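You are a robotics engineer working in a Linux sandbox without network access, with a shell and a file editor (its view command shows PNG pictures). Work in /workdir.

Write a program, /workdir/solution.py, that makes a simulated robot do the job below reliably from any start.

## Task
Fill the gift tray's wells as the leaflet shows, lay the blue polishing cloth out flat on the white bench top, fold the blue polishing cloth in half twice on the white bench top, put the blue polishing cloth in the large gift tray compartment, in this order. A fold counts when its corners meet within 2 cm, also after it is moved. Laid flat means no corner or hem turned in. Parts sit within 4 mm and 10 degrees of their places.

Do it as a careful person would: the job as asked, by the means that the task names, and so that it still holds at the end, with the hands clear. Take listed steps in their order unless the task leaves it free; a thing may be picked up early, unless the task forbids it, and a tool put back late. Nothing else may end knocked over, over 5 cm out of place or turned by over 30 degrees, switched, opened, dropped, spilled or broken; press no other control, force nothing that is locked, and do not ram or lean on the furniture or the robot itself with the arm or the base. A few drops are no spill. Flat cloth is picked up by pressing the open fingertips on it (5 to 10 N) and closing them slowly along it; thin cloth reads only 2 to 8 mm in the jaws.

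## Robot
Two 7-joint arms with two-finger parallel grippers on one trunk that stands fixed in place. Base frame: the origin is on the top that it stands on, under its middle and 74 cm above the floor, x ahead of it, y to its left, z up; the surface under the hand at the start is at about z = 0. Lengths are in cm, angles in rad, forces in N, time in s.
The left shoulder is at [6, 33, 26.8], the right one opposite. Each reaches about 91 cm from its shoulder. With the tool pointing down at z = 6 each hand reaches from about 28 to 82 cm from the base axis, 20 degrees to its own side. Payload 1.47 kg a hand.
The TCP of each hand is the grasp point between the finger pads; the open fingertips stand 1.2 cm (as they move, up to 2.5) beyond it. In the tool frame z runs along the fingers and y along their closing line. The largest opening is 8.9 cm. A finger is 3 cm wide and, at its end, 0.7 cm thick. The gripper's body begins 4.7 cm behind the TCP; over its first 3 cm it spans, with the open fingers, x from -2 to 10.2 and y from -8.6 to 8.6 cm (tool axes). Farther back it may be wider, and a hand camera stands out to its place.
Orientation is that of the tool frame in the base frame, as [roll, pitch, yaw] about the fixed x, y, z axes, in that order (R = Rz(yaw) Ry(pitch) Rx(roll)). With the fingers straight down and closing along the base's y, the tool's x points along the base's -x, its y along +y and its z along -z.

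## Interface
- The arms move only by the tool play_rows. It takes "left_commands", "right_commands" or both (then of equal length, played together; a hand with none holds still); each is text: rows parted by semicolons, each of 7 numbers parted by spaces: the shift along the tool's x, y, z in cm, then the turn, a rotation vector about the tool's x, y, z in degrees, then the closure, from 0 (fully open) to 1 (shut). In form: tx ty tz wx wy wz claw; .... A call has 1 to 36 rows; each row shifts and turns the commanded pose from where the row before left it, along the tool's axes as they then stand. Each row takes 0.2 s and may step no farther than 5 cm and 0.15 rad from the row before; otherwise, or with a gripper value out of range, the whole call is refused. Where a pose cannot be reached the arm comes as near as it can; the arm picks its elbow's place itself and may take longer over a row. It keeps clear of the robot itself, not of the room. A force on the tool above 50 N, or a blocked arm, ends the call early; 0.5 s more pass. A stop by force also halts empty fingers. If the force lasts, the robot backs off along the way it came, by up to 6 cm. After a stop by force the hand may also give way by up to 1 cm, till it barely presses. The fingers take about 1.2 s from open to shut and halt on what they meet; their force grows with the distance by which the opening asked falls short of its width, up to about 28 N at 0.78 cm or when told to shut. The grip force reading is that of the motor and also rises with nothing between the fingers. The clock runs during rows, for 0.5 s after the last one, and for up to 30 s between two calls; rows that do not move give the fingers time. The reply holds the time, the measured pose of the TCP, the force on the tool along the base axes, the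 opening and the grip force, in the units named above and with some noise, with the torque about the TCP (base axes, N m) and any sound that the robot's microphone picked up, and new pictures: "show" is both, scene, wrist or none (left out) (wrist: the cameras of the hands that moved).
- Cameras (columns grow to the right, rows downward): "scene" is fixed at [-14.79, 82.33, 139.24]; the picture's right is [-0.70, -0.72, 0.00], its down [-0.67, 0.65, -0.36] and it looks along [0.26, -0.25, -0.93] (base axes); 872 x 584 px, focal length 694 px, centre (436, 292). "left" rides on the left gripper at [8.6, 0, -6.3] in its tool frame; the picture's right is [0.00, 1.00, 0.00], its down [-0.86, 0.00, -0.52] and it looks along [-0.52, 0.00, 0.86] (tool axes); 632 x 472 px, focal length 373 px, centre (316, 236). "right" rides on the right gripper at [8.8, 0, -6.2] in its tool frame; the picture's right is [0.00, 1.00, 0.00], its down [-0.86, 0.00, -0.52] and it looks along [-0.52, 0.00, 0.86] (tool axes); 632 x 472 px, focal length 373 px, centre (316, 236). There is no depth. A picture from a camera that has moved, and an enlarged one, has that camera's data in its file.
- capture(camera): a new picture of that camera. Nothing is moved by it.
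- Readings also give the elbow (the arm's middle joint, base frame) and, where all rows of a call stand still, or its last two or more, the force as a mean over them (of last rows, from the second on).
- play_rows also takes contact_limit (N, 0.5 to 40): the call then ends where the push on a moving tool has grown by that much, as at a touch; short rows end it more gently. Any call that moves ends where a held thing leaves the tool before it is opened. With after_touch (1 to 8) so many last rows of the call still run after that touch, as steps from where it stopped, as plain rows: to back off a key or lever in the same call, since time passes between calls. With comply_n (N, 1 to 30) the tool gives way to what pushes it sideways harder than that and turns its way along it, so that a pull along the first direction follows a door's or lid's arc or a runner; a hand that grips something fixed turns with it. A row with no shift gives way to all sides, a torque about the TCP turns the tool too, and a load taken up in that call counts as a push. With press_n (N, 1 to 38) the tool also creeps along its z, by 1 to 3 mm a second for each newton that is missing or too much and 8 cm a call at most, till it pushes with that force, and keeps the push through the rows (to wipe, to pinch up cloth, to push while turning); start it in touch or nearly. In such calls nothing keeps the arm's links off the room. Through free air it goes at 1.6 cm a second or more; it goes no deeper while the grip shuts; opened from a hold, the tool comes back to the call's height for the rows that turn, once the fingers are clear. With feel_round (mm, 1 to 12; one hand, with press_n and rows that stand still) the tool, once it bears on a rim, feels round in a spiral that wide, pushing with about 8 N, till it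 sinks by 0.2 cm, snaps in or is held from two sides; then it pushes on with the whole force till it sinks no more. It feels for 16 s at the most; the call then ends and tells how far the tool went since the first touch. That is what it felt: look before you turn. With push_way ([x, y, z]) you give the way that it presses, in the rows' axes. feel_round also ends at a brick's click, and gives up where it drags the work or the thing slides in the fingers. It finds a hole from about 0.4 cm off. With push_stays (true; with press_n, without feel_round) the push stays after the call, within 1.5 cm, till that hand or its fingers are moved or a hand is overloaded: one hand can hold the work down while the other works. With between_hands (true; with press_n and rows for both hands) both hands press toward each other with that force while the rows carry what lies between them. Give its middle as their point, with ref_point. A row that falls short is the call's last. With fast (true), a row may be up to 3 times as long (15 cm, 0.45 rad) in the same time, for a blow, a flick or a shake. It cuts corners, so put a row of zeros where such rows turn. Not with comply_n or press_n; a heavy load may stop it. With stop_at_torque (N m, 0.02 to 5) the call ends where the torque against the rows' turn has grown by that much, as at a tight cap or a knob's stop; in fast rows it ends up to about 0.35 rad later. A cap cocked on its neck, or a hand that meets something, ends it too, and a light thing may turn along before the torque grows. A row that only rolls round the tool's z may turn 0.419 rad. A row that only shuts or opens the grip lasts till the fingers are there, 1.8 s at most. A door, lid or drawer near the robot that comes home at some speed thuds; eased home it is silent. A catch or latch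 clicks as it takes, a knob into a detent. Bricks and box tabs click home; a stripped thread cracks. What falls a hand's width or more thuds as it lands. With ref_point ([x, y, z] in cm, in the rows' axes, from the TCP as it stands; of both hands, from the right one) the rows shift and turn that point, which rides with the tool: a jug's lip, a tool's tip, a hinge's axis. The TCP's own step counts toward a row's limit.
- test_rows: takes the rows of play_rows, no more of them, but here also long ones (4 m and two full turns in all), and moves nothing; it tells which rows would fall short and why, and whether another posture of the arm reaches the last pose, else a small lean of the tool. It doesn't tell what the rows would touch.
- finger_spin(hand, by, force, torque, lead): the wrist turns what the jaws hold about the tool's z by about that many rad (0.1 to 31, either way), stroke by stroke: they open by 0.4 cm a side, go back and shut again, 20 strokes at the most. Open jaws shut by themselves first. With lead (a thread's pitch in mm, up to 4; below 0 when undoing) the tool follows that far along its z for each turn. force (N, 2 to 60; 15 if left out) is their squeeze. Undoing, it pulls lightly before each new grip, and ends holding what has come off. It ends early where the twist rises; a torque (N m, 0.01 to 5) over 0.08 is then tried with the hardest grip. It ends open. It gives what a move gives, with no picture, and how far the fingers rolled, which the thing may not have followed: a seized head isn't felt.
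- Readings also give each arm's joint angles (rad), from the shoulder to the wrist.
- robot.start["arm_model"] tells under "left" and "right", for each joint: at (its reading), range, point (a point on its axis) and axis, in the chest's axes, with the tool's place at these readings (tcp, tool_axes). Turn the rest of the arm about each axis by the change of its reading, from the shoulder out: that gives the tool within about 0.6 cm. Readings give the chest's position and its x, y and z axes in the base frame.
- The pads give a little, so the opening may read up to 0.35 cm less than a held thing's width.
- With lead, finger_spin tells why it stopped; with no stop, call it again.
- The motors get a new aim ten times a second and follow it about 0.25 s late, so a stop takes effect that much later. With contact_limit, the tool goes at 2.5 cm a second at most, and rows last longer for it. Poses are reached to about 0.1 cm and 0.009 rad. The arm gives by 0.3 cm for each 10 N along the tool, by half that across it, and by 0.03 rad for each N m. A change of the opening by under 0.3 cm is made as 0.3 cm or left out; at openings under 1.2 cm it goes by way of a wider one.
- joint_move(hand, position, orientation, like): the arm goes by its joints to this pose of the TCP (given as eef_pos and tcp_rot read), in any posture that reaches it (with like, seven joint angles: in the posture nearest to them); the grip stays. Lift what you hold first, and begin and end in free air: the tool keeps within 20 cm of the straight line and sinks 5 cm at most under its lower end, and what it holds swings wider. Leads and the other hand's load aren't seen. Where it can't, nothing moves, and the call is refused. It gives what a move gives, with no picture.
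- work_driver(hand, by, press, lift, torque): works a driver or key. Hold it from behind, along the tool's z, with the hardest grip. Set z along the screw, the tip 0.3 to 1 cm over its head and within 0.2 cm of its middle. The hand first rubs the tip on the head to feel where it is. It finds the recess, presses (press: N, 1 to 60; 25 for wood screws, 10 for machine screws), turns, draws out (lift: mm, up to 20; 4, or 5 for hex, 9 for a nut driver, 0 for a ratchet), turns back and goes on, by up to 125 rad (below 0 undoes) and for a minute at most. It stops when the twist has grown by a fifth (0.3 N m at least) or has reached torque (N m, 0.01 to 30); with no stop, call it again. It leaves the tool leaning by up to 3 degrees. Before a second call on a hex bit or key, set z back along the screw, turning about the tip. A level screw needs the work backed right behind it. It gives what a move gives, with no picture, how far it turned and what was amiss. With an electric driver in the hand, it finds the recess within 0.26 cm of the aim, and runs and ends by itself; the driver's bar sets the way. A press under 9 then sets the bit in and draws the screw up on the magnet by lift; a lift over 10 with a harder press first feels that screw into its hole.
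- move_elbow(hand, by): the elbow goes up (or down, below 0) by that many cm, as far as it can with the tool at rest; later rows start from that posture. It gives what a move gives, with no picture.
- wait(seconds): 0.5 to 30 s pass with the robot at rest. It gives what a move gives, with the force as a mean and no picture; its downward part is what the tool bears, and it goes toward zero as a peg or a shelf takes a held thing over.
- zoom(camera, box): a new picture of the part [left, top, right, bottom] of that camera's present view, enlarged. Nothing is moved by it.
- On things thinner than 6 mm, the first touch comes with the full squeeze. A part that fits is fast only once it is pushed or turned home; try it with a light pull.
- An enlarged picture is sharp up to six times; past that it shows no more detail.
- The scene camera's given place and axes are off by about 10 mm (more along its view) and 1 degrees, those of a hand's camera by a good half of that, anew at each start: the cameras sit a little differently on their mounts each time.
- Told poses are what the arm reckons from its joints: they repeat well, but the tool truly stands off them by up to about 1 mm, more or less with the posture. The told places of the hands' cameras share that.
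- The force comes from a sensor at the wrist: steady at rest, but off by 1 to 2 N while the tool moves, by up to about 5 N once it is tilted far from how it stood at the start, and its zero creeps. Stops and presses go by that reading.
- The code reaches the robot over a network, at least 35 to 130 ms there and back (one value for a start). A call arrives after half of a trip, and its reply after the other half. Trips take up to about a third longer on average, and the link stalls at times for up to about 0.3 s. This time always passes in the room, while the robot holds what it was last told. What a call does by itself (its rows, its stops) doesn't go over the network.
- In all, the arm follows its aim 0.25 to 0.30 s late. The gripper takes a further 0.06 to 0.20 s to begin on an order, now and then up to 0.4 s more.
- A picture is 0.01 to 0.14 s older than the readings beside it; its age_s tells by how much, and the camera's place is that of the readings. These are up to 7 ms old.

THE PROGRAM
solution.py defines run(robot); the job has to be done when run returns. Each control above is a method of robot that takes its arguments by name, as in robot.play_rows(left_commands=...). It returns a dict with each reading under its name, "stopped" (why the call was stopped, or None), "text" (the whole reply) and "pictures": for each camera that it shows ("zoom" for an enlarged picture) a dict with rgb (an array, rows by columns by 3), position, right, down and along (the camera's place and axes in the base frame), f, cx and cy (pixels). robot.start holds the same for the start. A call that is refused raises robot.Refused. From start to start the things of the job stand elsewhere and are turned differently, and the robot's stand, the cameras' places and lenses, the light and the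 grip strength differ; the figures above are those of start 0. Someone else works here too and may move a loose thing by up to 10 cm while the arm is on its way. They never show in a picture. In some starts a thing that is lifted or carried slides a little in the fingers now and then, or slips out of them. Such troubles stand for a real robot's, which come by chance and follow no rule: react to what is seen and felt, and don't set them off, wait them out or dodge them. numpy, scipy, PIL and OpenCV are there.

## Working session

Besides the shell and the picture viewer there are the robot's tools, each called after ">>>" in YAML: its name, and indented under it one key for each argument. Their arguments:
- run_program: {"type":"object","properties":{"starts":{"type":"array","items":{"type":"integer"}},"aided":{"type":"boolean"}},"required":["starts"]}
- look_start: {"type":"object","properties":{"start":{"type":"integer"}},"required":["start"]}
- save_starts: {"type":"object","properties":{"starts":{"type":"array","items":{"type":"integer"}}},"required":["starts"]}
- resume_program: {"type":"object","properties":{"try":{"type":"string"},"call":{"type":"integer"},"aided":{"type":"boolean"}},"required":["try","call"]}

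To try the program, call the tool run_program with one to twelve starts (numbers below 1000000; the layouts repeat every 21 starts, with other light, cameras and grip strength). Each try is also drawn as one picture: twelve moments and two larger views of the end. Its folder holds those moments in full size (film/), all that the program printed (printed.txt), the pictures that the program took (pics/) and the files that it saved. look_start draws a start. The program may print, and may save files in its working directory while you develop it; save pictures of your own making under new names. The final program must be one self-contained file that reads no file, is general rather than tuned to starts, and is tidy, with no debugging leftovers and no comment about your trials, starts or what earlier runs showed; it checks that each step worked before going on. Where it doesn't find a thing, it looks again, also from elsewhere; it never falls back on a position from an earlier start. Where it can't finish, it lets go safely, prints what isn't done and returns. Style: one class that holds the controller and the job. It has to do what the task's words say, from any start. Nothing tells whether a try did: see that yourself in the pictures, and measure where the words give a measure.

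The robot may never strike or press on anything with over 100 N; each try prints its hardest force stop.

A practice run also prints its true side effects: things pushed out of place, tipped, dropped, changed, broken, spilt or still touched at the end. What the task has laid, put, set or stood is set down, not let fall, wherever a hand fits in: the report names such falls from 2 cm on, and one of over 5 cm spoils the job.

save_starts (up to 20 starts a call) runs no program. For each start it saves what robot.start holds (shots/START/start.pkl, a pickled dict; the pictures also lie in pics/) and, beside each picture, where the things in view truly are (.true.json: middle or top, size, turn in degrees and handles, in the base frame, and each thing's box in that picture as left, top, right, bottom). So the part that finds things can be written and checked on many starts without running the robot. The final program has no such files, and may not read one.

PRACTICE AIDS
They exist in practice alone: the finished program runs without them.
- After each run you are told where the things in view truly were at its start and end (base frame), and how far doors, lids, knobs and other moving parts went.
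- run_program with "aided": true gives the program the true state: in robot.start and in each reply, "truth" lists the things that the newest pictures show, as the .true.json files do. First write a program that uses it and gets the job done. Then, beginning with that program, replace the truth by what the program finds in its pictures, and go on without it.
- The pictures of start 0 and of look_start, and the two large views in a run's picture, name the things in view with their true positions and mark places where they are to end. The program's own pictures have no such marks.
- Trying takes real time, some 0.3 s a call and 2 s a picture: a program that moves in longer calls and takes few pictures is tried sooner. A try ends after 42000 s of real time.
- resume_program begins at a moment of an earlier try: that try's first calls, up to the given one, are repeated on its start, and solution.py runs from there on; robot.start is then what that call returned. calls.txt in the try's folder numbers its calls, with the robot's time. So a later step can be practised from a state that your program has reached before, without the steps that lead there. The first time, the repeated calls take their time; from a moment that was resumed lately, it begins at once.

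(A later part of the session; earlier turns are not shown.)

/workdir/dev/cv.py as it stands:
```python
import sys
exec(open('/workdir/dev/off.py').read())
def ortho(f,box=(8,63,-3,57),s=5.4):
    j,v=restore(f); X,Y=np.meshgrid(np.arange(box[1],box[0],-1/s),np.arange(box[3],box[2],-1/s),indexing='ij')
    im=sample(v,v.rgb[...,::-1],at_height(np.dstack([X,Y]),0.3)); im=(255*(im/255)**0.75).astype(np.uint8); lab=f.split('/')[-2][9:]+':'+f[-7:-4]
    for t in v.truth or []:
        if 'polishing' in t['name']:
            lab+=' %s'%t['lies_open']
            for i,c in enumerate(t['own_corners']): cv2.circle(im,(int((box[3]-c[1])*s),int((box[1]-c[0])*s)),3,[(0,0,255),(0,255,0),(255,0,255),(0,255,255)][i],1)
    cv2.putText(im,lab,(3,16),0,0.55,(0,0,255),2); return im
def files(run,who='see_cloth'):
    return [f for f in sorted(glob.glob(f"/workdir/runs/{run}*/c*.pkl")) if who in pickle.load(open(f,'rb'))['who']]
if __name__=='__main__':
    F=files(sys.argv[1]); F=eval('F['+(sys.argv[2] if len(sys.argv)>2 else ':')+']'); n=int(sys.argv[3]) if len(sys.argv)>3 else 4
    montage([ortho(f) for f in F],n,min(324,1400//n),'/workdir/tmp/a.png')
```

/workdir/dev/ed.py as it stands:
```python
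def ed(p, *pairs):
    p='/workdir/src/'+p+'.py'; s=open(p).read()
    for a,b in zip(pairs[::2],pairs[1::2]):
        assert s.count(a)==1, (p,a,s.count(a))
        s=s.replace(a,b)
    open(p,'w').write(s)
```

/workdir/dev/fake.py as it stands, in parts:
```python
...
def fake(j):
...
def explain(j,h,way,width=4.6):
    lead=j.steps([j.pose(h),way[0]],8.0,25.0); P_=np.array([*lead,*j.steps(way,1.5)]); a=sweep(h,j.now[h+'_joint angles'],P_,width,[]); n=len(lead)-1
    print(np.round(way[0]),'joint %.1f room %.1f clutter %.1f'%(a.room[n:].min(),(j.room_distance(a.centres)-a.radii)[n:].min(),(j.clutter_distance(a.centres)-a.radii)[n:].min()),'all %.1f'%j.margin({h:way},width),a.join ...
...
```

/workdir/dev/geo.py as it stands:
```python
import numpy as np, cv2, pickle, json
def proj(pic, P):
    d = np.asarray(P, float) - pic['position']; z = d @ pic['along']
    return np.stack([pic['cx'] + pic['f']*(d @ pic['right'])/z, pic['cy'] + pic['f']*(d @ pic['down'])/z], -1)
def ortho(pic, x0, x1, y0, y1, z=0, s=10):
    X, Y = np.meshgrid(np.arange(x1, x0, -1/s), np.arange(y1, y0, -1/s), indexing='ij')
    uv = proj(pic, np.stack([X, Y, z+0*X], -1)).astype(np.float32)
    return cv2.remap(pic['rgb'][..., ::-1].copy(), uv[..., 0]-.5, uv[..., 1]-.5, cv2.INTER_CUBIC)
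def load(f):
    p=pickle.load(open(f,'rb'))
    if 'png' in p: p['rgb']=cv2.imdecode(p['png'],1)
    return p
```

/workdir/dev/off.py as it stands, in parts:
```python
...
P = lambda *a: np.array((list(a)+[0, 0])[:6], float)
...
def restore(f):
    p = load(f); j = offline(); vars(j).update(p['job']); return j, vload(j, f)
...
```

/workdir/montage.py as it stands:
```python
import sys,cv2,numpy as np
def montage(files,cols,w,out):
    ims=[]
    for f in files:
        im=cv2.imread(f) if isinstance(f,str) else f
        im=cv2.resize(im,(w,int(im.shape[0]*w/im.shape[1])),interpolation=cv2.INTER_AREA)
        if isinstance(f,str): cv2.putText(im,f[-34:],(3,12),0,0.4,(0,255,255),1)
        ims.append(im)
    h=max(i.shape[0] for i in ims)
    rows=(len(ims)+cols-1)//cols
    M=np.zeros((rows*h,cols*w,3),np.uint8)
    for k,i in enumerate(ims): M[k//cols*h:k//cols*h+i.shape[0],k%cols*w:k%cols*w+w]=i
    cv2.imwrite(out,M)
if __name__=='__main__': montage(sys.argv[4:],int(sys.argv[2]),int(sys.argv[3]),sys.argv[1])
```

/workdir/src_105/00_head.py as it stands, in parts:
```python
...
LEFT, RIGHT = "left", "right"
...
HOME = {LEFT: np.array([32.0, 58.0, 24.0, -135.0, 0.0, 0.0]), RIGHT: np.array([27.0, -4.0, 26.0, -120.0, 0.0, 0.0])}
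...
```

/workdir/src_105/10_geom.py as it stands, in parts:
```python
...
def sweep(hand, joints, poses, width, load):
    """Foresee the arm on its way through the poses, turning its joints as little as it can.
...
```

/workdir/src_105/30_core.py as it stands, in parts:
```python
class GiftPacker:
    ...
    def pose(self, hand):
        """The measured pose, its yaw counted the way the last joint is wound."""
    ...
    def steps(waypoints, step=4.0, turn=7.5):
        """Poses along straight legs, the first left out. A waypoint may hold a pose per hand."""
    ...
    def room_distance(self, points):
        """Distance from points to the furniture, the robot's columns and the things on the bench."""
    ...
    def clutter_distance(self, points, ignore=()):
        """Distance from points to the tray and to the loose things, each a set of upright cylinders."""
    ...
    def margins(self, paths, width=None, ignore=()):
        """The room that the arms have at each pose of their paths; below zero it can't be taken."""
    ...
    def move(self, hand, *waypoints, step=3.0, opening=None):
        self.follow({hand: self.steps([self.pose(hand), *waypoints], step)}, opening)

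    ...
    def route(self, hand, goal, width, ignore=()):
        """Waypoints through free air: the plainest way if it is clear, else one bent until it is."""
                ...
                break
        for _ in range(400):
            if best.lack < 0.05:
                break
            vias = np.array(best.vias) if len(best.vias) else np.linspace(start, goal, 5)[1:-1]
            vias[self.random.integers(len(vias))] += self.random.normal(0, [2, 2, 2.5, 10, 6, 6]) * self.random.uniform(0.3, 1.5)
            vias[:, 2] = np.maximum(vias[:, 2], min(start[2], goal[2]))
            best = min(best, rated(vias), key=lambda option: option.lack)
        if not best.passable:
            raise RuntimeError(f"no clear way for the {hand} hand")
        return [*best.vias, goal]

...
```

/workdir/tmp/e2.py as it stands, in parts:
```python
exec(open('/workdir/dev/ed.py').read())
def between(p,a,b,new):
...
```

```bash
cd /workdir && sed -n 150,186p runs/105_start77/log.txt | cut -c1-260; cat dev/off.py; cat dev/fake.py
```

```text
#179 [307s t=273] go_home>travel>move r [  27.08   -3.92   25.97 -119.67   -0.03   -0.12] z=25.97 F=[0.5 0.3 0.4] M=[-5.  8. -1.] w=8.89,g=0.0 q3,7=0.0,-0.1
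#180 [321s t=277] touch_down>travel>move r [ 27.47  19.38   8.31 -23.53  -0.08   0.26] z=8.31 F=[0.4 0.2 0.2] M=[-4.  6.  0.] w=4.8,g=0.1 q3,7=0.1,-1.5
#181 [330s t=280] take_trailing_corner>bite>touch_down r [ 27.45  19.52   3.24 -23.01   0.3   -0.03] z=3.24 F=[0.3 0.5 0.3] M=[-7.  5.  1.] w=4.8,g=0.2 q3,7=0.1,-1.5
#182 [338s t=282] take_trailing_corner>bite>touch_down r [ 27.45  19.46   2.5  -23.01  -0.41  -0.24] z=2.5 F=[0.4 0.4 1.7] M=[-2.  3.  0.] w=4.84,g=0.7 q3,7=0.1,-1.5
#183 [354s t=286] take_trailing_corner>bite>pinch r [ 28.48  21.81   2.59 -23.3   -0.36  -0.26] z=2.59 F=[-0.7 -2.1  9.8] M=[-8. -2. -2.] w=0.0,g=20.9 q3,7=0.1,-1.5
#184 [364s t=288] take_trailing_corner>bite>lay_edge r [ 28.47  21.78   2.63 -23.3   -0.36  -0.26] z=2.63 F=[0.2 0.1 0.7] M=[-4.  3.  0.] w=4.02,g=0.0 q3,7=0.1,-1.5
#185 [373s t=291] bite>lay_edge>steer r [ 29.03  23.04   3.8  -23.3    0.34   0.08] z=3.8 F=[0.4 0.3 0.4] M=[-5.  7. -1.] w=4.02,g=0.1 q3,7=0.1,-1.5
#186 [383s t=294] bite>lay_edge>stroke r [ 29.21  23.61   3.27 -23.18   2.72   6.35] z=3.27 F=[0.4 0.2 0.5] M=[-4.  7.  1.] w=1.29,g=0.0 q3,7=0.1,-1.5
#187 [402s t=299] bite>lay_edge>stroke r [ 28.2   20.98   2.29 -22.79   0.46   1.83] z=2.29 F=[0.7 1.1 3.2] M=[3. 0. 1.] w=6.55,g=1.4 q3,7=0.1,-1.5
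#188 [410s t=301] lay_edge>lift_off>steer r [ 28.08  20.28   6.76 -22.98  -0.31 -16.03] z=6.76 F=[0.3 0.2 0.3] M=[-3.  4.  0.] w=6.51,g=0.0 q3,7=0.3,-1.6
   = bite False 
#189 [421s t=304] go_home>travel>move r [  27.01   -3.97   26.02 -120.3    -0.19   -0.15] z=26.02 F=[0.3 0.2 0.3] M=[-4.  6.  1.] w=6.51,g=0.0 q3,7=0.1,-0.1
#190 [429s t=307] look_from>travel>move r [ 29.01  23.02  27.95 -89.79   0.35  -9.57] z=27.95 F=[0.4 0.2 0.2] M=[-4.  7.  0.] w=8.89,g=0.0 q3,7=0.3,-0.4
#192 cap right spread_cloth>open_out>take_trailing_corner>see_cloth>look_from>look
CLOTH [[26.7, 19.9, 0.1], [31.6, 21.6, 0.4], [35.0, 49.6, 0.1], [33.8, 31.2, 0.1]] open 0.35 top 3.3
#193 [441s t=311] go_home>travel>move r [  26.98   -3.96   25.85 -119.78   -0.02   -0.45] z=25.85 F=[0.4 0.4 0.3] M=[-7.  6.  1.] w=8.89,g=0.0 q3,7=0.1,-0.2
#194 [453s t=316] touch_down>travel>move r [ 28.21  20.64   8.1  -21.18  -0.02   0.11] z=8.1 F=[0.5 0.4 0.3] M=[-6.  7.  0.] w=5.5,g=0.1 q3,7=0.3,-1.5
#195 [462s t=318] take_trailing_corner>bite>touch_down r [ 28.09  20.61   3.09 -21.18   0.02   0.21] z=3.09 F=[0.2 0.3 0.1] M=[-6.  5.  0.] w=5.5,g=0.1 q3,7=0.3,-1.4
#196 [468s t=320] take_trailing_corner>bite>touch_down r [ 28.16  20.72   2.44 -20.72  -0.07   0.13] z=2.44 F=[ 0.2 -0.1  1.7] M=[-1.  3.  0.] w=5.5,g=0.0 q3,7=0.3,-1.4
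#197 [484s t=324] take_trailing_corner>bite>pinch r [ 29.15  23.43   2.68 -20.72  -0.55  -0.32] z=2.68 F=[-0.5 -2.2  9.4] M=[-6.  0. -2.] w=0.86,g=27.0 q3,7=0.3,-1.4
   = bite True 
#198 [521s t=333] hang>steer l [ 24.66  41.74  31.14 -93.58  12.04  27.37] z=31.14 F=[ 0.3 -0.1 -0.2] M=[-1.  4. -4.] w=0.2,g=8.2 q3,7=-0.2,0.9
#198 [521s t=333] hang>steer r [ 15.68  21.11  30.72 175.92 -11.71 -26.8 ] z=30.72 F=[0.3 0.2 0. ] M=[-4.  4. -1.] w=0.27,g=11.4 q3,7=0.0,1.6
#199 [538s t=337] spread_cloth>open_out>hang l [ 25.82  44.35  31.18 -93.57  12.03  27.26] z=31.18 F=[-0.2 -0.5 -0.4] M=[-1.  1. -2.] w=0.2,g=8.3 q3,7=-0.2,0.9
#199 [538s t=337] spread_cloth>open_out>hang r [ 14.54  18.6   30.7  175.93 -11.72 -26.91] z=30.7 F=[0.5 0.7 0.2] M=[-5.  5. -1.] w=0.27,g=10.5 q3,7=-0.1,1.7
   = hang 24.63 
#200 [561s t=343] spread_cloth>open_out>steer l [ 50.91  30.02   3.19 -92.67 -32.76  -1.32] z=3.19 F=[0.  0.  0.1] M=[-2.  1. -1.] w=0.2,g=8.4 q3,7=-0.6,-0.9
#200 [561s t=343] spread_cloth>open_out>steer r [ 41.55   8.26   3.43 175.91 -18.15   7.81] z=3.43 F=[0.3 0.5 1.8] M=[-6.  6. -1.] w=0.23,g=11.1 q3,7=-0.3,1.3
#201 [568s t=345] pack_cloth>spread_cloth>open_out>release l [ 50.91  30.02   3.24 -92.67 -32.76  -1.32] z=3.24 F=[0.6 0.  2.1] M=[-6.  3. -1.] w=4.52,g=0.2 q3,7=-0.6,-0.9
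#202 [575s t=346] release>lift_off>steer l [ 50.52  30.45   6.56 -94.29 -44.45   9.46] z=6.56 F=[ 0.1  0.2 -0.2] M=[-4.  0. -3.] w=4.49,g=0.0 q3,7=-0.7,-1.0
    !! RAISE no clear way for the left hand take_trailing_corner>see_cloth>go_home>travel>route
#203 [580s t=348] pack_cloth>spread_cloth>stand_back>release r [ 41.56   8.22   3.31 175.93 -18.32   7.98] z=3.31 F=[0.4 0.2 0.5] M=[-6.  8. -3.] w=4.49,g=0.1 q3,7=-0.3,1.3
#204 [585s t=350] release>lift_off>steer r [ 41.09   7.75   6.97 175.98 -32.56  -3.17] z=6.97 F=[0.5 0.2 0.1] M=[-6.  9. -3.] w=4.49,g=0.0 q3,7=-0.7,1.8
#205 [587s t=352] go_home>travel>move r [  27.02   -3.99   26.03 -120.01    0.03   -0.02] z=26.03 F=[0.7 0.2 0.2] M=[-4. 10.  0.] w=4.49,g=0.0 q3,7=-0.5,0.1
#206 [588s t=354] work>pack_cloth>spread_cloth>stand_back>go_home r [  27.02   -4.     25.94 -120.01    0.02   -0.14] z=25.94 F=[0.2 0.1 0.4] M=[-3.  4.  0.] w=4.49,g=0.1 q3,7=-0.0,-0.1
    !! RAISE no clear way for the left hand spread_cloth>stand_back>go_home>travel>route
    !! RAISE no clear way for the left hand spread_cloth>stand_back>go_home>travel>route
import glob, pickle, sys
src=''.join(open(f).read() for f in sorted(glob.glob('/workdir/src/[0-8]*.py')))
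exec(compile(src,'src','exec'))
np.set_printoptions(precision=2, suppress=True, linewidth=200)
P = lambda *a: np.array((list(a)+[0, 0])[:6], float)
def offline(n=1):
    return GiftPacker(SimpleNamespace(start=pickle.load(open(f'/workdir/shots/{n}/start.pkl','rb'))))
sys.path[:0]=['/workdir/dev','/workdir']
from geo import load
from montage import montage
def vload(j, f):
    p = load(f); j.now.update(p['st']); v = j.view_of(p['cam'], p); v.truth = p['truth']; v.rgb = p['rgb']; v.file = f; v.p = p; return v
KIND = {'brooch mount':'brooch','polish phial':'phial','pill pot':'pot','thimble':'thimble','napkin ring':'ring'}
def restore(f):
    p = load(f); j = offline(); vars(j).update(p['job']); return j, vload(j, f)
def why(j, v, kind, floor=0.0):
    for px in outlines(v, *part_colour(v, kind), convex=kind!="phial"):
        flat = to_level(v, px, 2.2+floor); f = robust_fit(lambda x: part_errors(v, PARTS[kind], px, x, floor), flat.mean(0))
        print(v.file[-8:], kind, px.mean(0), f.x, 'area %.2f' % (area(flat)/PARTS[kind].width**2), stands_out(v, kind, px), 'err', np.percentile(abs(f.fun), [50, 75]), 'room %.1f' % j.room_distance(np.linspace([*flat.mean(0), 2.2+floor], v.origin, 30)).min())
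def show(v, kind, c, floor=0.0, size=110):
    q0 = np.round(to_pixels(v, np.r_[c, floor+2.0])); k = 330/size
    im = cv2.resize(cv2.getRectSubPix(v.rgb[..., ::-1].copy(), (size, size), tuple(q0-.5)), None, fx=k, fy=k, interpolation=cv2.INTER_CUBIC); im = (255*(im/255.)**0.7).astype(np.uint8)
    for px in outlines(v, *part_colour(v, kind), convex=kind!="phial"):
        for q in px: cv2.circle(im, tuple(((q-q0+size/2)*k).astype(int)), 1, (0, 255, 0))
    for z, r in PARTS[kind].profile:
        for q in to_pixels(v, at_height(c+r*toward(np.arange(0, 360, 8.)), floor+z)): cv2.circle(im, tuple(((q-q0+size/2)*k).astype(int)), 0, (255, 255, 0))
    return im
class Fake:
    """kinematic stand-in"""
    def __init__(s,j): s.j=j
def fake(j):
    import time
    t=[time.time()]
    def play(paths,openings=None,**o):
        m=j.margins({h:np.array(p) for h,p in paths.items()}).min()
        for h,p in paths.items():
            p=np.array(p); st=np.vstack([j.pose(h),p]); A=axes_of(st)
            assert length(np.diff(st[:,:3],axis=0)).max()<5 and Rotation.from_matrix(A[:-1].transpose(0,2,1)@A[1:]).magnitude().max()<0.15
            if openings is not None: j.opening[h]=np.ravel(openings)[-1]; j.now[h+'_width']=max(0.3,j.opening[h])
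            p[-1,2]=max(p[-1,2],2.5*-axes_of(p[-1])[2,2])
            j.now[h+'_joint angles']=sweep(h,j.now[h+'_joint angles'],p,1,[]).joints; j.now[h+'_eef_pos']=p[-1,:3]; j.now[h+'_tcp_rot']=Rotation.from_matrix(axes_of(p[-1])).as_euler('xyz')
        import traceback
        print('%.0fs'%(time.time()-t[0]),'>'.join(x.name for x in traceback.extract_stack()[-5:-1] if x.name not in('<module>','follow','move'))[-40:],'m=%.1f'%m,*[np.round(j.pose(h)).astype(int) for h in paths]); t[0]=time.time(); return False
    j.play=play
def explain(j,h,way,width=4.6):
    lead=j.steps([j.pose(h),way[0]],8.0,25.0); P_=np.array([*lead,*j.steps(way,1.5)]); a=sweep(h,j.now[h+'_joint angles'],P_,width,[]); n=len(lead)-1
    print(np.round(way[0]),'joint %.1f room %.1f clutter %.1f'%(a.room[n:].min(),(j.room_distance(a.centres)-a.radii)[n:].min(),(j.clutter_distance(a.centres)-a.radii)[n:].min()),'all %.1f'%j.margin({h:way},width),a.joints)
_bw=GiftPacker.best_way
def bw(j,h,ways,width,*a,**k):
    try: return _bw(j,h,ways,width,*a,**k)
    except RuntimeError:
        print(j.now[h+'_joint angles'])
        for w in ways[:6]: explain(j,h,w,width)
        raise
GiftPacker.best_way=bw
def _gh(j,h):
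    j.travel(h,HOME[h]); home=HOME[h]; q=[np.radians(heading(home[:2] - SHOULDER[h][:2])) * JOINT_SENSE[h][0], -0.3, 0.0, 2.3, 0.0, 1.1, 0.0]
    j.now[h+'_joint angles']=sweep(h,q,np.tile(home,(3,1)),OPEN,[]).joints
GiftPacker.go_home=_gh
```

```bash
cd /workdir && ls runs/105_start77 | tail; tail -8 runs/105_start77/calls.txt | cut -c1-300; cat > tmp/t1.py <<'E'
exec(open('dev/off.py').read()); exec(open('dev/fake.py').read())
j,v=restore('runs/105_start77/c192.pkl'); fake(j)
j.move(LEFT, P(32,48,12,-94), P(24.66,41.74,31.14,-93.58,12.04,27.37))
j.move(LEFT, P(38,36,9,-93,-8,12), P(50.91,30.02,3.19,-92.67,-32.76,-1.32), P(50.52,30.45,6.56,-94.29,-44.45,9.46), opening=4.5)
j.move(RIGHT, HOME[RIGHT])
print(j.now['left_joint angles'])
s=j.pose(LEFT)
explain(j,LEFT,[s,s])
for g in [HOME[LEFT], P(35,40,8,-94,-20,0)]:
    Ps=j.steps([s,s,g],1.5); a=sweep(LEFT,j.now['left_joint angles'],Ps,4.5,[])
    print(a.room); print((j.room_distance(a.centres)-a.radii).min(1)); print((j.clutter_distance(a.centres)-a.radii).min(1)); print(j.margins({LEFT:Ps}))
print(j.route(LEFT,HOME[LEFT],4.5))
E
python3 tmp/t1.py
```

```text
c166.pkl
c178.pkl
c192.pkl
calls.txt
film
film.png
log.txt
pics
printed.txt
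solution.py
199 337.0 s play_rows
200 343.1 s play_rows
201 344.7 s play_rows
202 346.4 s play_rows
203 347.9 s play_rows
204 349.5 s play_rows
205 352.4 s play_rows
206 353.9 s joint_move
0s  m=3.1 [ 25  42  31 -94  12  27]
0s  m=-8.1 [ 51  30   7 -94 -44   9]
0s  m=-5.9 [  27   -4   26 -120    0    0]
[-1.63 -0.5   1.79  2.61  2.46  0.56 -0.48]
[ 51.  30.   7. -94. -44.   9.] joint 6.5 room -0.1 clutter 23.5 all -0.1 [-1.64 -0.49  1.8   2.61  2.45  0.56 -0.48]
[6.49 6.32 6.19 6.06 5.85 5.51 5.13 4.87 4.72 4.67 4.69 4.79 4.94 5.14 5.38 5.65 5.95 6.27 6.61 6.98 7.35 7.74 8.14 8.54 8.96 9.38]
[-0.06 -0.42  0.    0.82  1.59  2.35  3.18  2.98  2.37  2.01  2.3   3.1   4.    4.91  5.83  6.7   7.08  7.77  8.79  9.56 10.   10.5  11.05 11.65 12.29 12.97]
[23.5  22.85 22.36 21.49 20.51 19.59 18.62 17.65 16.76 17.41 16.49 17.52 16.17 14.82 14.27 14.09 13.91 13.22 13.24 14.02 14.49 14.15 13.7  18.15 18.75 19.44]
[-0.06 -0.42  0.    0.82  1.59  2.35  3.18  2.98  2.37  2.01  2.3   3.1   4.    4.91  5.38  5.65  5.95  6.27  6.61  6.98  7.35  7.74  8.14  8.54  8.96  9.38]
[6.49 6.23 5.99 5.75 5.51 5.25 4.9  4.4  3.86 3.32 2.81 2.38 2.01 1.71]
[-0.06  0.03  0.69  1.65  2.71  3.77  4.83  5.19  3.9   2.43  1.06 -0.11 -0.97 -0.67]
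[23.5  22.52 21.61 20.74 19.91 18.83 17.79 16.76 15.69 14.62 13.56 12.54 11.57 10.75]
[-0.06  0.03  0.69  1.65  2.71  3.77  4.83  4.4   3.86  2.43  1.06 -0.11 -0.97 -0.67]Traceback (most recent call last):
  File "/workdir/tmp/t1.py", line 12, in <module>
    print(j.route(LEFT,HOME[LEFT],4.5))
          ~~~~~~~^^^^^^^^^^^^^^^^^^^^^
  File "src", line 663, in route
RuntimeError: no clear way for the left hand
```

```bash
cd /workdir && python3 - <<'E'
exec(open('dev/ed.py').read())
ed('30_core', '''        if not best.passable:
''', '''        if best.lack >= 0.05 and not best.passable:
''')
E
grep -n "!!\|FAIL" runs/105_start78/log.txt | cut -c1-200 | head; cut -c1-200 runs/105_start78/log.txt | sed -n 95,150p
```

```text
78:    !! stopped in row 4 (left hand): the held thing left the tool; the commanded pose is now the measured one
142:    !! stopped in row 1 (left hand): the held thing left the tool; the commanded pose is now the measured one
247:    !! RAISE the ring couldn't be seated run>run>work><lambda>>fill_wells
248:FAIL Traceback (most recent call last):
TRAY [16.59 70.62  3.12]
#119 [141s t=172] approach>travel>move l [ 12.11  68.24   8.63 -89.82  -0.09  -0.11] z=8.63 F=[ 0.4 -0.2  0.4] M=[2. 5. 1.] w=5.48,g=0.0 q3,7=-0.4,0.2
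#121 cap left work>fill_wells>pick_up>approach>look
#122 [143s t=174] fill_wells>pick_up>move l [ 11.98  70.18   8.6  -90.27  -0.09  -0.11] z=8.6 F=[ 0.3 -0.1  0.1] M=[1. 4. 1.] w=5.48,g=0.2 q3,7=-0.5,0.2
#123 [145s t=177] work>fill_wells>pick_up l [ 12.05  70.22   4.01 -89.93   0.09   0.29] z=4.01 F=[ 0.1 -0.1  0. ] M=[1. 2. 1.] w=5.48,g=0.2 q3,7=-0.5,0.1
#124 [146s t=178] fill_wells>pick_up>move l [ 12.07  70.25   4.14 -89.93   0.09   0.17] z=4.14 F=[-0.1 -0.2  0. ] M=[ 1. -1.  0.] w=5.48,g=0.1 q3,7=-0.5,0.1
#125 [148s t=180] fill_wells>pick_up>grip l [ 12.07  70.25   4.14 -89.93   0.09   0.17] z=4.14 F=[ 0.  -0.3  0.4] M=[2. 2. 1.] w=4.0,g=25.1 q3,7=-0.5,0.1
#127 cap left work>fill_wells>pick_up>look
#128 [151s t=182] work>fill_wells>pick_up l [ 12.07  70.13   8.69 -89.93   0.21  -0.29] z=8.69 F=[-0.1 -0.2 -0.5] M=[ 1. -2.  0.] w=4.0,g=25.3 q3,7=-0.5,0.2
#129 [155s t=187] fill_wells>deliver>carry l [ 27.07  79.14   8.37 135.19  -0.23   0.1 ] z=8.37 F=[-0.2  0.1 -0.6] M=[-1. -5.  1.] w=4.0,g=25.0 q3,7=-0.1,-2.0
#131 cap left work>fill_wells>deliver>look
#132 [158s t=190] deliver>insert>move l [ 28.79  77.4    5.63 135.08  -0.23   0.1 ] z=5.63 F=[ 0.3 -0.3 -0.4] M=[3. 3. 2.] w=4.0,g=25.0 q3,7=-0.1,-1.9
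#133 [159s t=190] deliver>insert>move l [ 28.79  77.4    5.63 135.08   0.31   0.15] z=5.63 F=[ 0.2  0.  -0.5] M=[-2.  2.  1.] w=4.0,g=25.8 q3,7=-0.1,-1.9
#134 [163s t=194] fill_wells>deliver>insert>lower l [ 28.76  77.37   4.15 135.08   0.31   0.15] z=4.15 F=[ 0.  -0.3  0.2] M=[0. 2. 1.] w=4.0,g=25.7 q3,7=-0.1,-1.9
#135 [164s t=195] fill_wells>deliver>let_go>grip l [ 28.74  77.38   4.15 135.08   0.39  -0.34] z=4.15 F=[-0.4  0.1  0.1] M=[2. 4. 2.] w=4.44,g=0.1 q3,7=-0.1,-1.9
#136 [165s t=196] deliver>let_go>move l [ 28.76  77.32   8.78 135.08   0.39  -0.34] z=8.78 F=[ 0.2 -0.2  0. ] M=[2. 3. 1.] w=4.48,g=0.0 q3,7=-0.1,-1.9
#137 [166s t=197] fill_wells>deliver>move l [ 26.98  79.16  10.98 134.56  -0.31   0.02] z=10.98 F=[ 0.1 -0.5 -0.1] M=[ 5. -1.  2.] w=4.44,g=0.0 q3,7=-0.1,-2.0
#139 cap left work>fill_wells>look
#140 [169s t=201] go_home>travel>move l [  32.11   58.1    24.1  -134.51    0.05    0.35] z=24.1 F=[ 0.  -0.1  0. ] M=[0. 1. 1.] w=4.48,g=0.2 q3,7=0.1,0.0
#141 [172s t=204] approach>travel>move l [  34.58   43.64    8.32 -134.91    0.06   -0.06] z=8.32 F=[ 0.1 -0.1  0. ] M=[1. 1. 1.] w=3.48,g=0.0 q3,7=0.3,0.3
#143 cap left work>fill_wells>pick_up>approach>look
#144 [174s t=207] fill_wells>pick_up>move l [  36.02   44.66    8.35 -135.48    0.15    0.02] z=8.35 F=[ 0.  -0.1  0. ] M=[1. 0. 1.] w=3.48,g=0.1 q3,7=0.3,0.3
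#145 [176s t=210] work>fill_wells>pick_up l [  36.05   44.79    3.74 -134.97    0.15    0.02] z=3.74 F=[0.2 0.  0. ] M=[-1.  3.  0.] w=3.48,g=0.0 q3,7=0.4,0.4
#146 [177s t=210] fill_wells>pick_up>move l [  36.02   44.79    3.85 -135.02   -0.35   -0.06] z=3.85 F=[ 0.1 -0.1  0.1] M=[1. 2. 0.] w=3.48,g=0.1 q3,7=0.4,0.4
#147 [179s t=213] fill_wells>pick_up>grip l [  36.04   44.79    3.83 -135.02   -0.35   -0.06] z=3.83 F=[ 0.1 -0.2  0.1] M=[2. 1. 2.] w=1.76,g=16.6 q3,7=0.4,0.4
#149 cap left work>fill_wells>pick_up>look
#150 [182s t=216] work>fill_wells>pick_up l [  36.11   44.78    8.39 -134.97    0.15    0.02] z=8.39 F=[ 0.  -0.2 -0.1] M=[2. 0. 1.] w=1.76,g=16.0 q3,7=0.3,0.3
#151 [185s t=218] fill_wells>deliver>carry l [  21.08   68.98    8.28 -134.97    0.19    0.14] z=8.28 F=[-0.1 -0.1 -0.2] M=[ 1. -1.  1.] w=1.72,g=15.7 q3,7=-0.2,-0.4
#153 cap left work>fill_wells>deliver>look
#154 [188s t=221] deliver>insert>move l [  22.97   70.65    5.76 -134.91   -0.39    0.06] z=5.76 F=[ 0.  -0.2 -0.1] M=[ 2. -2.  1.] w=1.72,g=16.5 q3,7=-0.1,-0.4
#155 [190s t=222] deliver>insert>move l [  22.96   70.65    5.75 -134.97    0.23    0.1 ] z=5.75 F=[0.2 0.  0. ] M=[ 3. -1.  1.] w=1.72,g=16.6 q3,7=-0.1,-0.4
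#156 [193s t=225] fill_wells>deliver>insert>lower l [  22.94   70.68    4.62 -134.85    0.15    0.18] z=4.62 F=[ 0.1 -0.1  0.4] M=[1. 1. 2.] w=1.72,g=15.4 q3,7=-0.1,-0.4
#157 [195s t=226] fill_wells>deliver>insert>lower l [  22.94   70.67    4.62 -134.85    0.15    0.18] z=4.62 F=[-0.1 -0.4  0.5] M=[-1.  0.  1.] w=1.72,g=15.6 q3,7=-0.1,-0.4
#158 [196s t=228] fill_wells>deliver>let_go>grip l [  22.94   70.67    4.62 -134.85    0.15    0.18] z=4.62 F=[ 0.1 -0.1  0.1] M=[0. 1. 1.] w=2.52,g=0.0 q3,7=-0.1,-0.4
#159 [197s t=229] deliver>let_go>move l [  22.94   70.59    8.96 -134.85    0.15    0.02] z=8.96 F=[ 0.1 -0.1  0. ] M=[0. 1. 0.] w=2.52,g=0.0 q3,7=-0.2,-0.4
#160 [197s t=230] fill_wells>deliver>move l [  21.17   68.96   11.   -134.85    0.15    0.02] z=11.0 F=[0.1 0.  0.1] M=[-2.  1.  1.] w=2.52,g=0.1 q3,7=-0.2,-0.4
#162 cap left work>fill_wells>look
#163 [200s t=233] go_home>travel>move l [  31.89   57.97   23.86 -135.08   -0.14   -0.27] z=23.86 F=[ 0.1 -0.1 -0.1] M=[0. 0. 1.] w=2.52,g=0.1 q3,7=0.1,0.0
#164 [203s t=236] approach>travel>move l [  33.1    49.91    8.28 -135.08   -0.15    0.15] z=8.28 F=[ 0.1 -0.3  0.1] M=[3. 1. 1.] w=5.52,g=0.0 q3,7=0.2,0.2
#166 cap left work>fill_wells>pick_up>approach>look
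#167 [205s t=238] fill_wells>pick_up>move l [  34.36   51.29    8.27 -135.08   -0.02   -0.15] z=8.27 F=[-0.1  0.1 -0.1] M=[-2. -4.  1.] w=5.52,g=0.0 q3,7=0.2,0.2
#168 [206s t=241] work>fill_wells>pick_up l [  34.41   51.19    3.63 -135.08    0.06   -0.23] z=3.63 F=[ 0.1 -0.1  0.1] M=[2. 0. 1.] w=5.52,g=0.1 q3,7=0.2,0.2
#169 [207s t=241] fill_wells>pick_up>move l [  34.49   51.34    3.63 -135.02   -0.06    0.23] z=3.63 F=[ 0.  -0.1  0.2] M=[1. 0. 0.] w=5.52,g=0.1 q3,7=0.2,0.2
#170 [208s t=244] fill_wells>pick_up>grip l [  34.45   51.33    3.62 -135.08   -0.06    0.23] z=3.62 F=[ 0.1 -0.1  0.2] M=[ 1. -1.  1.] w=3.84,g=21.6 q3,7=0.2,0.2
#172 cap left work>fill_wells>pick_up>look
#173 [212s t=246] work>fill_wells>pick_up l [  34.42   51.27    8.26 -135.08   -0.06    0.23] z=8.26 F=[ 0.  -0.1 -0.1] M=[ 1. -1.  0.] w=3.84,g=0.4 q3,7=0.2,0.2
#174 [213s t=247] fill_wells>deliver>carry l [  33.35   53.09    8.23 -135.88    0.02   -0.02] z=8.23 F=[ 0.  -0.1  0. ] M=[1. 1. 0.] w=3.12,g=0.0 q3,7=0.1,0.1
    !! stopped in row 1 (left hand): the held thing left the tool; the commanded pose is now the measured one
#175 [213s t=248] fill_wells>deliver>let_go>grip l [  33.36   53.09    8.24 -135.88    0.02   -0.02] z=8.24 F=[ 0.1 -0.1  0.1] M=[0. 1. 0.] w=4.52,g=0.1 q3,7=0.1,0.1
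#176 [214s t=249] deliver>let_go>move l [  33.35   53.07    8.72 -135.88    0.02   -0.02] z=8.72 F=[ 0.3 -0.1  0. ] M=[1. 4. 0.] w=4.52,g=0.1 q3,7=0.1,0.1
#178 cap left work>fill_wells>look
#179 [216s t=251] go_home>travel>move l [  31.9    57.94   23.95 -134.79   -0.23    0.23] z=23.95 F=[ 0.2 -0.1  0. ] M=[0. 2. 1.] w=4.52,g=0.1 q3,7=0.0,0.0
#180 [218s t=253] approach>travel>move l [  33.05   50.41    8.27 -135.37    0.27   -0.11] z=8.27 F=[-0.1  0.   0.2] M=[-2. -2.  1.] w=5.52,g=0.1 q3,7=0.1,0.2
#182 cap left work>fill_wells>pick_up>approach>look
#183 [220s t=255] fill_wells>pick_up>move l [  34.54   51.66    8.19 -134.79    0.23   -0.06] z=8.19 F=[ 0.2 -0.2  0.2] M=[2. 2. 1.] w=5.52,g=0.0 q3,7=0.1,0.2
#184 [221s t=258] work>fill_wells>pick_up l [  34.56   51.64    3.7  -135.42   -0.27   -0.14] z=3.7 F=[ 0.  -0.2  0.3] M=[3. 0. 1.] w=5.52,g=0.1 q3,7=0.1,0.2
```

```bash
cd /workdir && grep -n "!!\|FAIL" runs/105_start83/log.txt | cut -c1-200 | head; cut -c1-200 runs/105_start83/log.txt | sed -n 70,110p; cat dev/cp.py
```

```text
83:    !! stopped in row 5 (left hand): the held thing left the tool; the commanded pose is now the measured one
129:    !! RAISE no upright thimble was found <lambda>>fill_wells>pick_up>approach>seek
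130:FAIL Traceback (most recent call last):
#88 [109s t=127] fill_wells>deliver>let_go>grip l [ 29.74  77.11   4.12 120.13   0.29   0.03] z=4.12 F=[-1.7 -1.  -0.5] M=[ 4.  7. -1.] w=4.43,g=0.0 q3,7=-0.3,-2.3
#89 [111s t=128] deliver>let_go>move l [ 29.77  77.09   8.89 120.13   0.14  -0.05] z=8.89 F=[ 0.3  0.1 -0.2] M=[-2.  4.  0.] w=4.46,g=0.0 q3,7=-0.3,-2.2
#90 [111s t=129] fill_wells>deliver>move l [ 28.61  79.4   10.95 120.13   0.14  -0.05] z=10.95 F=[ 0.4 -0.2  0. ] M=[4. 6. 0.] w=4.46,g=0.0 q3,7=-0.3,-2.3
#92 cap left work>fill_wells>look
#93 [115s t=134] go_home>travel>move l [  31.92   58.02   24.   -134.74   -0.23    0.06] z=24.0 F=[-0.3 -0.1  0.4] M=[ 2. -3.  1.] w=4.46,g=0.1 q3,7=-0.1,0.1
#94 [117s t=137] approach>travel>move l [  30.25   31.15    8.4  -135.1     0.19   -7.84] z=8.4 F=[0.4 0.1 0.1] M=[-2.  6.  1.] w=3.49,g=0.0 q3,7=0.5,0.8
#96 cap left work>fill_wells>pick_up>approach>look
#97 [119s t=139] fill_wells>pick_up>move l [  30.53   31.26    8.35 -135.13   -0.02   -8.2 ] z=8.35 F=[ 0.2 -0.1  0.1] M=[1. 3. 1.] w=3.49,g=0.0 q3,7=0.5,0.8
#98 [120s t=142] work>fill_wells>pick_up l [  30.46   31.59    3.64 -134.79    0.07   -0.23] z=3.64 F=[ 0.  -0.1  0.1] M=[2. 1. 1.] w=3.49,g=0.0 q3,7=0.4,0.7
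#99 [121s t=143] fill_wells>pick_up>move l [  30.5    31.58    3.88 -135.19   -0.23    0.07] z=3.88 F=[-0.1  0.1  0. ] M=[-3.  0.  0.] w=3.49,g=0.1 q3,7=0.4,0.7
#100 [123s t=145] fill_wells>pick_up>grip l [  30.52   31.58    3.87 -135.19   -0.15   -0.02] z=3.87 F=[-0.1  0.   0. ] M=[ 0. -1.  0.] w=1.76,g=16.3 q3,7=0.4,0.7
#102 cap left work>fill_wells>pick_up>look
#103 [126s t=148] work>fill_wells>pick_up l [  30.48   31.23    8.31 -134.83    0.11   -7.63] z=8.31 F=[-0.2  0.1  0. ] M=[-2. -3.  0.] w=1.04,g=0.0 q3,7=0.5,0.8
    !! stopped in row 5 (left hand): the held thing left the tool; the commanded pose is now the measured one
#104 [127s t=149] fill_wells>pick_up>grip l [  30.49   31.24    8.33 -134.83    0.07   -7.59] z=8.33 F=[-0.1  0.   0. ] M=[ 0. -1.  0.] w=3.46,g=0.1 q3,7=0.5,0.8
#105 [128s t=150] fill_wells>pick_up>move l [  30.49   31.23    8.33 -134.9    -0.1    -8.16] z=8.33 F=[0.1 0.  0.1] M=[0. 2. 0.] w=3.46,g=0.1 q3,7=0.5,0.8
#106 [129s t=152] go_home>travel>move l [  32.09   58.04   23.9  -135.08    0.1     0.23] z=23.9 F=[ 0.2  0.  -0.2] M=[0. 2. 1.] w=3.46,g=0.1 q3,7=-0.2,0.1
#107 [132s t=157] look_from>travel>move l [ 22.04  69.94  32.07   0.06 -22.12  -0.22] z=32.07 F=[0.2 0.2 0.1] M=[-3.  4. -1.] w=8.89,g=0.1 q3,7=-0.2,1.7
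#109 cap left pick_up>approach>seek>survey>look_from>look
#110 [135s t=161] look_from>travel>move l [ 32.02  52.06  34.01 -90.28   0.22 -17.88] z=34.01 F=[ 0.   0.  -0.2] M=[0. 0. 1.] w=8.89,g=0.1 q3,7=0.2,1.0
#112 cap left pick_up>approach>seek>survey>look_from>look
#113 [138s t=165] look_from>travel>move l [ 19.91  82.97  34.09 -90.1    0.   -17.99] z=34.09 F=[-0.1 -0.1  0. ] M=[2. 0. 0.] w=8.89,g=0.1 q3,7=-0.4,0.4
#115 cap left pick_up>approach>seek>survey>look_from>look
TRAY [17.38 70.78 -0.62]
#116 [143s t=170] look_from>travel>move l [ 17.12  60.96  32.     0.31 -22.    -0.09] z=32.0 F=[ 0.1 -0.2 -0.1] M=[2. 3. 1.] w=8.89,g=0.0 q3,7=-0.2,1.8
#118 cap left pick_up>approach>seek>survey>look_from>look
#119 [146s t=175] look_from>travel>move l [ 27.05  42.97  33.95 -89.9    0.23 -18.11] z=33.95 F=[-0.2 -0.3 -0.1] M=[ 5. -3. -1.] w=8.89,g=0.0 q3,7=0.3,1.1
#121 cap left pick_up>approach>seek>survey>look_from>look
#122 [150s t=179] look_from>travel>move l [ 15.11  74.03  34.01 -90.23  -0.16 -18.1 ] z=34.01 F=[-0.3 -0.3 -0.2] M=[ 6. -4. -1.] w=8.89,g=0.0 q3,7=-0.4,0.5
#124 cap left pick_up>approach>seek>survey>look_from>look
TRAY [17.38 71.25 -0.62]
#125 [154s t=185] look_from>travel>move l [ 27.96  67.02  32.    -0.11 -22.12   0.13] z=32.0 F=[ 0.2 -0.1 -0.1] M=[2. 3. 0.] w=8.89,g=0.1 q3,7=-0.2,1.9
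#127 cap left pick_up>approach>seek>survey>look_from>look
#128 [158s t=190] look_from>travel>move l [ 38.    48.99  33.96 -90.09   0.06 -17.88] z=33.96 F=[ 0.   0.  -0.5] M=[2. 1. 0.] w=8.89,g=0.1 q3,7=0.2,1.3
#130 cap left pick_up>approach>seek>survey>look_from>look
#131 [161s t=193] look_from>travel>move l [ 25.89  80.05  34.   -89.96   0.21 -17.99] z=34.0 F=[-0.7 -0.2  0.3] M=[ 4. -8. -2.] w=8.89,g=0.1 q3,7=-0.4,0.6
#133 cap left pick_up>approach>seek>survey>look_from>look
TRAY [17.38 70.31 -1.25]
#134 [165s t=198] look_from>travel>move l [ 22.04  69.94  32.03   0.4  -21.89   0.04] z=32.03 F=[0.2 0.1 0.1] M=[-2.  4. -1.] w=8.89,g=0.1 q3,7=-0.4,1.8
#136 cap left pick_up>approach>seek>survey>look_from>look
#137 [169s t=203] look_from>travel>move l [ 31.94  51.95  33.96 -89.99  -0.36 -18.28] z=33.96 F=[0.  0.2 0.2] M=[-4.  1.  1.] w=8.89,g=0.0 q3,7=0.1,1.1
import sys
exec(open('/workdir/dev/cv.py').read().split("if __name__")[0])
# ortho views: RUN cols width start:call,call ...
ims=[]
for a in sys.argv[4:]:
    s,cs=a.split(':')
    for c in cs.split(','):
        f=[f for f in sorted(glob.glob(f'/workdir/runs/{sys.argv[1]}_start{s}/c*.pkl')) if int(f.split('/c')[-1][:-4])<=int(c)][-1]
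        im=ortho(f,(10,60,0,50),6); T=[t for t in pickle.load(open(f,'rb'))['truth'] or [] if 'polishing' in t['name']]
        if T: cv2.putText(im,'z '+' '.join(k+'%.1f'%q[2] for k,q in zip('rgmy',T[0]['own_corners'])),(3,294),0,0.55,(0,0,255),2)
        ims.append(im)
montage(ims,int(sys.argv[2]),int(sys.argv[3]),'/workdir/tmp/a.png')
```

```bash
cd /workdir && cut -c1-200 runs/105_start78/log.txt | sed -n 160,215p | grep -v go_home
```

```text
#196 [242s t=275] fill_wells>deliver>let_go>grip l [  22.7    77.01    4.05 -150.09   -0.      0.24] z=4.05 F=[ 0.4 -1.7 -0.5] M=[-7. -2. -1.] w=4.48,g=0.0 q3,7=-0.2,-0.8
#197 [244s t=276] deliver>let_go>move l [  22.63   77.06    8.77 -150.09   -0.05    0.08] z=8.77 F=[ 0.1 -0.1 -0.3] M=[0. 0. 0.] w=4.52,g=0.2 q3,7=-0.2,-0.7
#198 [244s t=277] fill_wells>deliver>move l [  20.54   75.89   11.01 -149.98    0.02   -0.03] z=11.01 F=[-0.2 -0.2  0.2] M=[ 1. -4.  0.] w=4.52,g=0.1 q3,7=-0.2,-0.7
#200 cap left work>fill_wells>look
#202 [250s t=284] approach>travel>move l [  36.9    68.21    8.25 -119.78    0.08   -0.05] z=8.25 F=[-0.1 -0.3  0. ] M=[ 4. -2.  0.] w=5.52,g=0.1 q3,7=0.0,0.2
#204 cap left work>fill_wells>pick_up>approach>look
#205 [252s t=286] fill_wells>pick_up>move l [  38.07   69.82    8.23 -119.78    0.14    0.05] z=8.23 F=[ 0.  -0.1  0. ] M=[ 1. -2.  1.] w=5.52,g=0.0 q3,7=0.0,0.2
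#206 [254s t=289] work>fill_wells>pick_up l [  38.08   69.91    3.65 -120.3     0.08   -0.05] z=3.65 F=[ 0.2 -0.3  0.1] M=[5. 3. 0.] w=5.52,g=0.0 q3,7=0.0,0.2
#207 [254s t=289] fill_wells>pick_up>move l [  38.1    69.8     3.64 -120.3     0.08   -0.05] z=3.64 F=[ 0.1 -0.3  0. ] M=[4. 1. 0.] w=5.52,g=0.1 q3,7=0.0,0.2
#208 [256s t=291] fill_wells>pick_up>grip l [  38.1    69.81    3.65 -119.78    0.08   -0.05] z=3.65 F=[ 0.2 -0.3  0.4] M=[2. 1. 0.] w=3.84,g=23.0 q3,7=0.0,0.2
#210 cap left work>fill_wells>pick_up>look
#211 [260s t=294] work>fill_wells>pick_up l [  38.01   69.87    8.24 -120.3    -0.42   -0.09] z=8.24 F=[ 0.  -0.2 -0.4] M=[ 2. -1.  0.] w=3.84,g=23.2 q3,7=0.0,0.2
#212 [263s t=296] fill_wells>deliver>carry l [  21.11   63.03    8.32 -150.03    0.46    0.24] z=8.32 F=[0.3 0.  0.3] M=[-1.  3.  0.] w=3.35,g=1.3 q3,7=-0.1,-0.6
#213 [264s t=297] fill_wells>deliver>let_go>grip l [  21.13   63.      8.32 -150.03    0.36    0.18] z=8.32 F=[ 0.1 -0.2 -0.1] M=[ 3.  1. -1.] w=4.52,g=0.0 q3,7=-0.1,-0.6
#214 [265s t=298] deliver>let_go>move l [  21.12   62.98    8.71 -150.03    0.36    0.18] z=8.71 F=[ 0.1 -0.1 -0.1] M=[ 1.  1. -1.] w=4.52,g=0.0 q3,7=-0.1,-0.6
#216 cap left work>fill_wells>look
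#218 [270s t=306] look_from>travel>move l [ 22.01  69.98  31.95   0.26 -22.     0.21] z=31.95 F=[0.2 0.  0.2] M=[0. 1. 1.] w=8.88,g=0.1 q3,7=0.0,1.7
#220 cap left pick_up>approach>seek>survey>look_from>look
#221 [274s t=310] look_from>travel>move l [ 31.98  51.97  34.01 -90.09   0.06 -18.28] z=34.01 F=[-0.1 -0.3 -0.2] M=[ 5. -4. -1.] w=8.88,g=0.0 q3,7=0.4,0.9
#223 cap left pick_up>approach>seek>survey>look_from>look
#224 [277s t=313] look_from>travel>move l [ 20.06  83.09  33.87 -89.97   0.1  -17.82] z=33.87 F=[-0.6 -0.3  0. ] M=[  3. -11.  -2.] w=8.88,g=0.0 q3,7=-0.1,0.4
#226 cap left pick_up>approach>seek>survey>look_from>look
TRAY [16.44 70.47  1.88]
#227 [281s t=318] approach>travel>move l [ 20.78  61.27   8.75 -90.22  -0.09   0.  ] z=8.75 F=[-0.1  0.  -0.2] M=[ 0. -2.  0.] w=5.48,g=0.0 q3,7=0.0,0.5
#229 cap left work>fill_wells>pick_up>approach>look
#231 [287s t=326] look_from>travel>move l [ 21.97  69.92  32.02   0.11 -22.23  -0.13] z=32.02 F=[-0.1 -0.1  0.1] M=[ 2. -2.  2.] w=8.88,g=0.2 q3,7=-0.0,1.7
#233 cap left pick_up>approach>seek>survey>look_from>look
#234 [291s t=330] look_from>travel>move l [ 32.08  51.99  33.99 -89.8    0.15 -18.11] z=33.99 F=[ 0.  -0.2  0.1] M=[ 0. -2.  1.] w=8.88,g=0.1 q3,7=0.4,0.9
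#236 cap left pick_up>approach>seek>survey>look_from>look
#237 [294s t=334] look_from>travel>move l [ 19.95  83.09  33.85 -89.92   0.11 -17.7 ] z=33.85 F=[-0.1 -0.2 -0.4] M=[ 4. -4.  0.] w=8.88,g=0.2 q3,7=-0.1,0.4
#239 cap left pick_up>approach>seek>survey>look_from>look
TRAY [16.44 70.47  1.25]
#240 [299s t=339] approach>travel>move l [ 20.73  61.4    8.76 -90.1    0.03  -0.  ] z=8.76 F=[ 0.1 -0.2  0.1] M=[3. 1. 1.] w=5.48,g=0.0 q3,7=-0.0,0.5
#242 cap left work>fill_wells>pick_up>approach>look
#244 [304s t=346] look_from>travel>move l [ 21.89  69.94  32.     0.57 -22.17  -0.02] z=32.0 F=[-0.3 -0.1  0.1] M=[ 2. -6.  2.] w=8.88,g=0.1 q3,7=-0.0,1.7
#246 cap left pick_up>approach>seek>survey>look_from>look
#247 [308s t=350] look_from>travel>move l [ 31.96  52.01  33.94 -90.2    0.02 -18.11] z=33.94 F=[ 0.2 -0.2 -0.3] M=[3. 1. 1.] w=8.88,g=0.0 q3,7=0.3,0.9
#249 cap left pick_up>approach>seek>survey>look_from>look
#250 [311s t=354] look_from>travel>move l [ 20.07  82.85  34.01 -90.09   0.06 -18.11] z=34.01 F=[-0.3 -0.3 -0.5] M=[ 7. -6. -1.] w=8.88,g=0.0 q3,7=-0.1,0.4
#252 cap left pick_up>approach>seek>survey>look_from>look
TRAY [16.44 70.47  1.25]
#253 [316s t=359] approach>travel>move l [ 20.81  61.54   8.71 -89.82   0.09   0.11] z=8.71 F=[ 0.  -0.1  0.1] M=[ 1. -2.  0.] w=5.48,g=0.1 q3,7=-0.0,0.5
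#255 cap left work>fill_wells>pick_up>approach>look
#257 [322s t=368] look_from>travel>move l [ 22.05  70.01  31.98  -0.1  -21.72   0.06] z=31.98 F=[ 0.  -0.2  0.2] M=[ 2. -2.  2.] w=8.88,g=0.0 q3,7=-0.1,1.7
#259 cap left pick_up>approach>seek>survey>look_from>look
#260 [325s t=372] look_from>travel>move l [ 32.01  52.02  34.09 -90.12  -0.12 -17.82] z=34.09 F=[-0.4 -0.2 -0.3] M=[ 4. -7. -1.] w=8.88,g=0.0 q3,7=0.3,0.9
#262 cap left pick_up>approach>seek>survey>look_from>look
#263 [328s t=375] look_from>travel>move l [ 19.91  82.98  34.14 -89.97   0.1  -18.11] z=34.14 F=[-0.2 -0.2 -0.5] M=[ 4. -5.  0.] w=8.88,g=0.1 q3,7=-0.2,0.4
#265 cap left pick_up>approach>seek>survey>look_from>look
TRAY [16.59 70.31  2.5 ]
#266 [332s t=380] approach>travel>move l [ 20.78  61.38   8.62 -90.1    0.03  -0.11] z=8.62 F=[ 0.1 -0.4 -0.3] M=[6. 0. 1.] w=5.48,g=0.1 q3,7=-0.1,0.5
```

```bash
cd /workdir && cat > dev/tp.py <<'E'
import sys,glob,pickle
# parts' truth at each capture where it changes: RUN_start name
last=None
for f in sorted(glob.glob(f'/workdir/runs/{sys.argv[1]}/c*.pkl'),key=lambda f:int(f.split('/c')[-1][:-4])):
    p=pickle.load(open(f,'rb')); T=[{k:v for k,v in t.items() if k not in('box','boxes')} for t in p['truth'] or [] if sys.argv[2] in t['name']]
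    s=str(T)[:600]
    if T and s!=last: print(f.split('/')[-1],s); last=s
E
python3 dev/tp.py 105_start83 thimble | cut -c1-400 | tail -5; python3 - <<'E'
exec(open('/workdir/dev/off.py').read())
montage([load(f'/workdir/runs/105_start83/c{n}.pkl')['rgb'][...,::-1].copy() for n in (102,112,121,130)],2,632,'/workdir/tmp/a.png')
E
```

```text
c004.pkl [{'name': 'thimble', 'centre': [30.4, 31.5, 1.4], 'size': [2.0, 2.0, 2.7], 'yaw': -62.0, 'tilt': 0, 'foot_top_z': [0.0, 2.7]}]
c102.pkl [{'name': 'thimble', 'centre': [30.5, 31.5, 1.4], 'size': [2.0, 2.0, 2.7], 'yaw': -62.0, 'tilt': 0, 'foot_top_z': [0.0, 2.7]}]
c109.pkl [{'name': 'thimble', 'centre': [34.3, 38.0, 0.9], 'size': [2.0, 2.0, 2.7], 'yaw': -30.0, 'tilt': 94, 'foot_top_z': [-0.4, 2.2]}]
```

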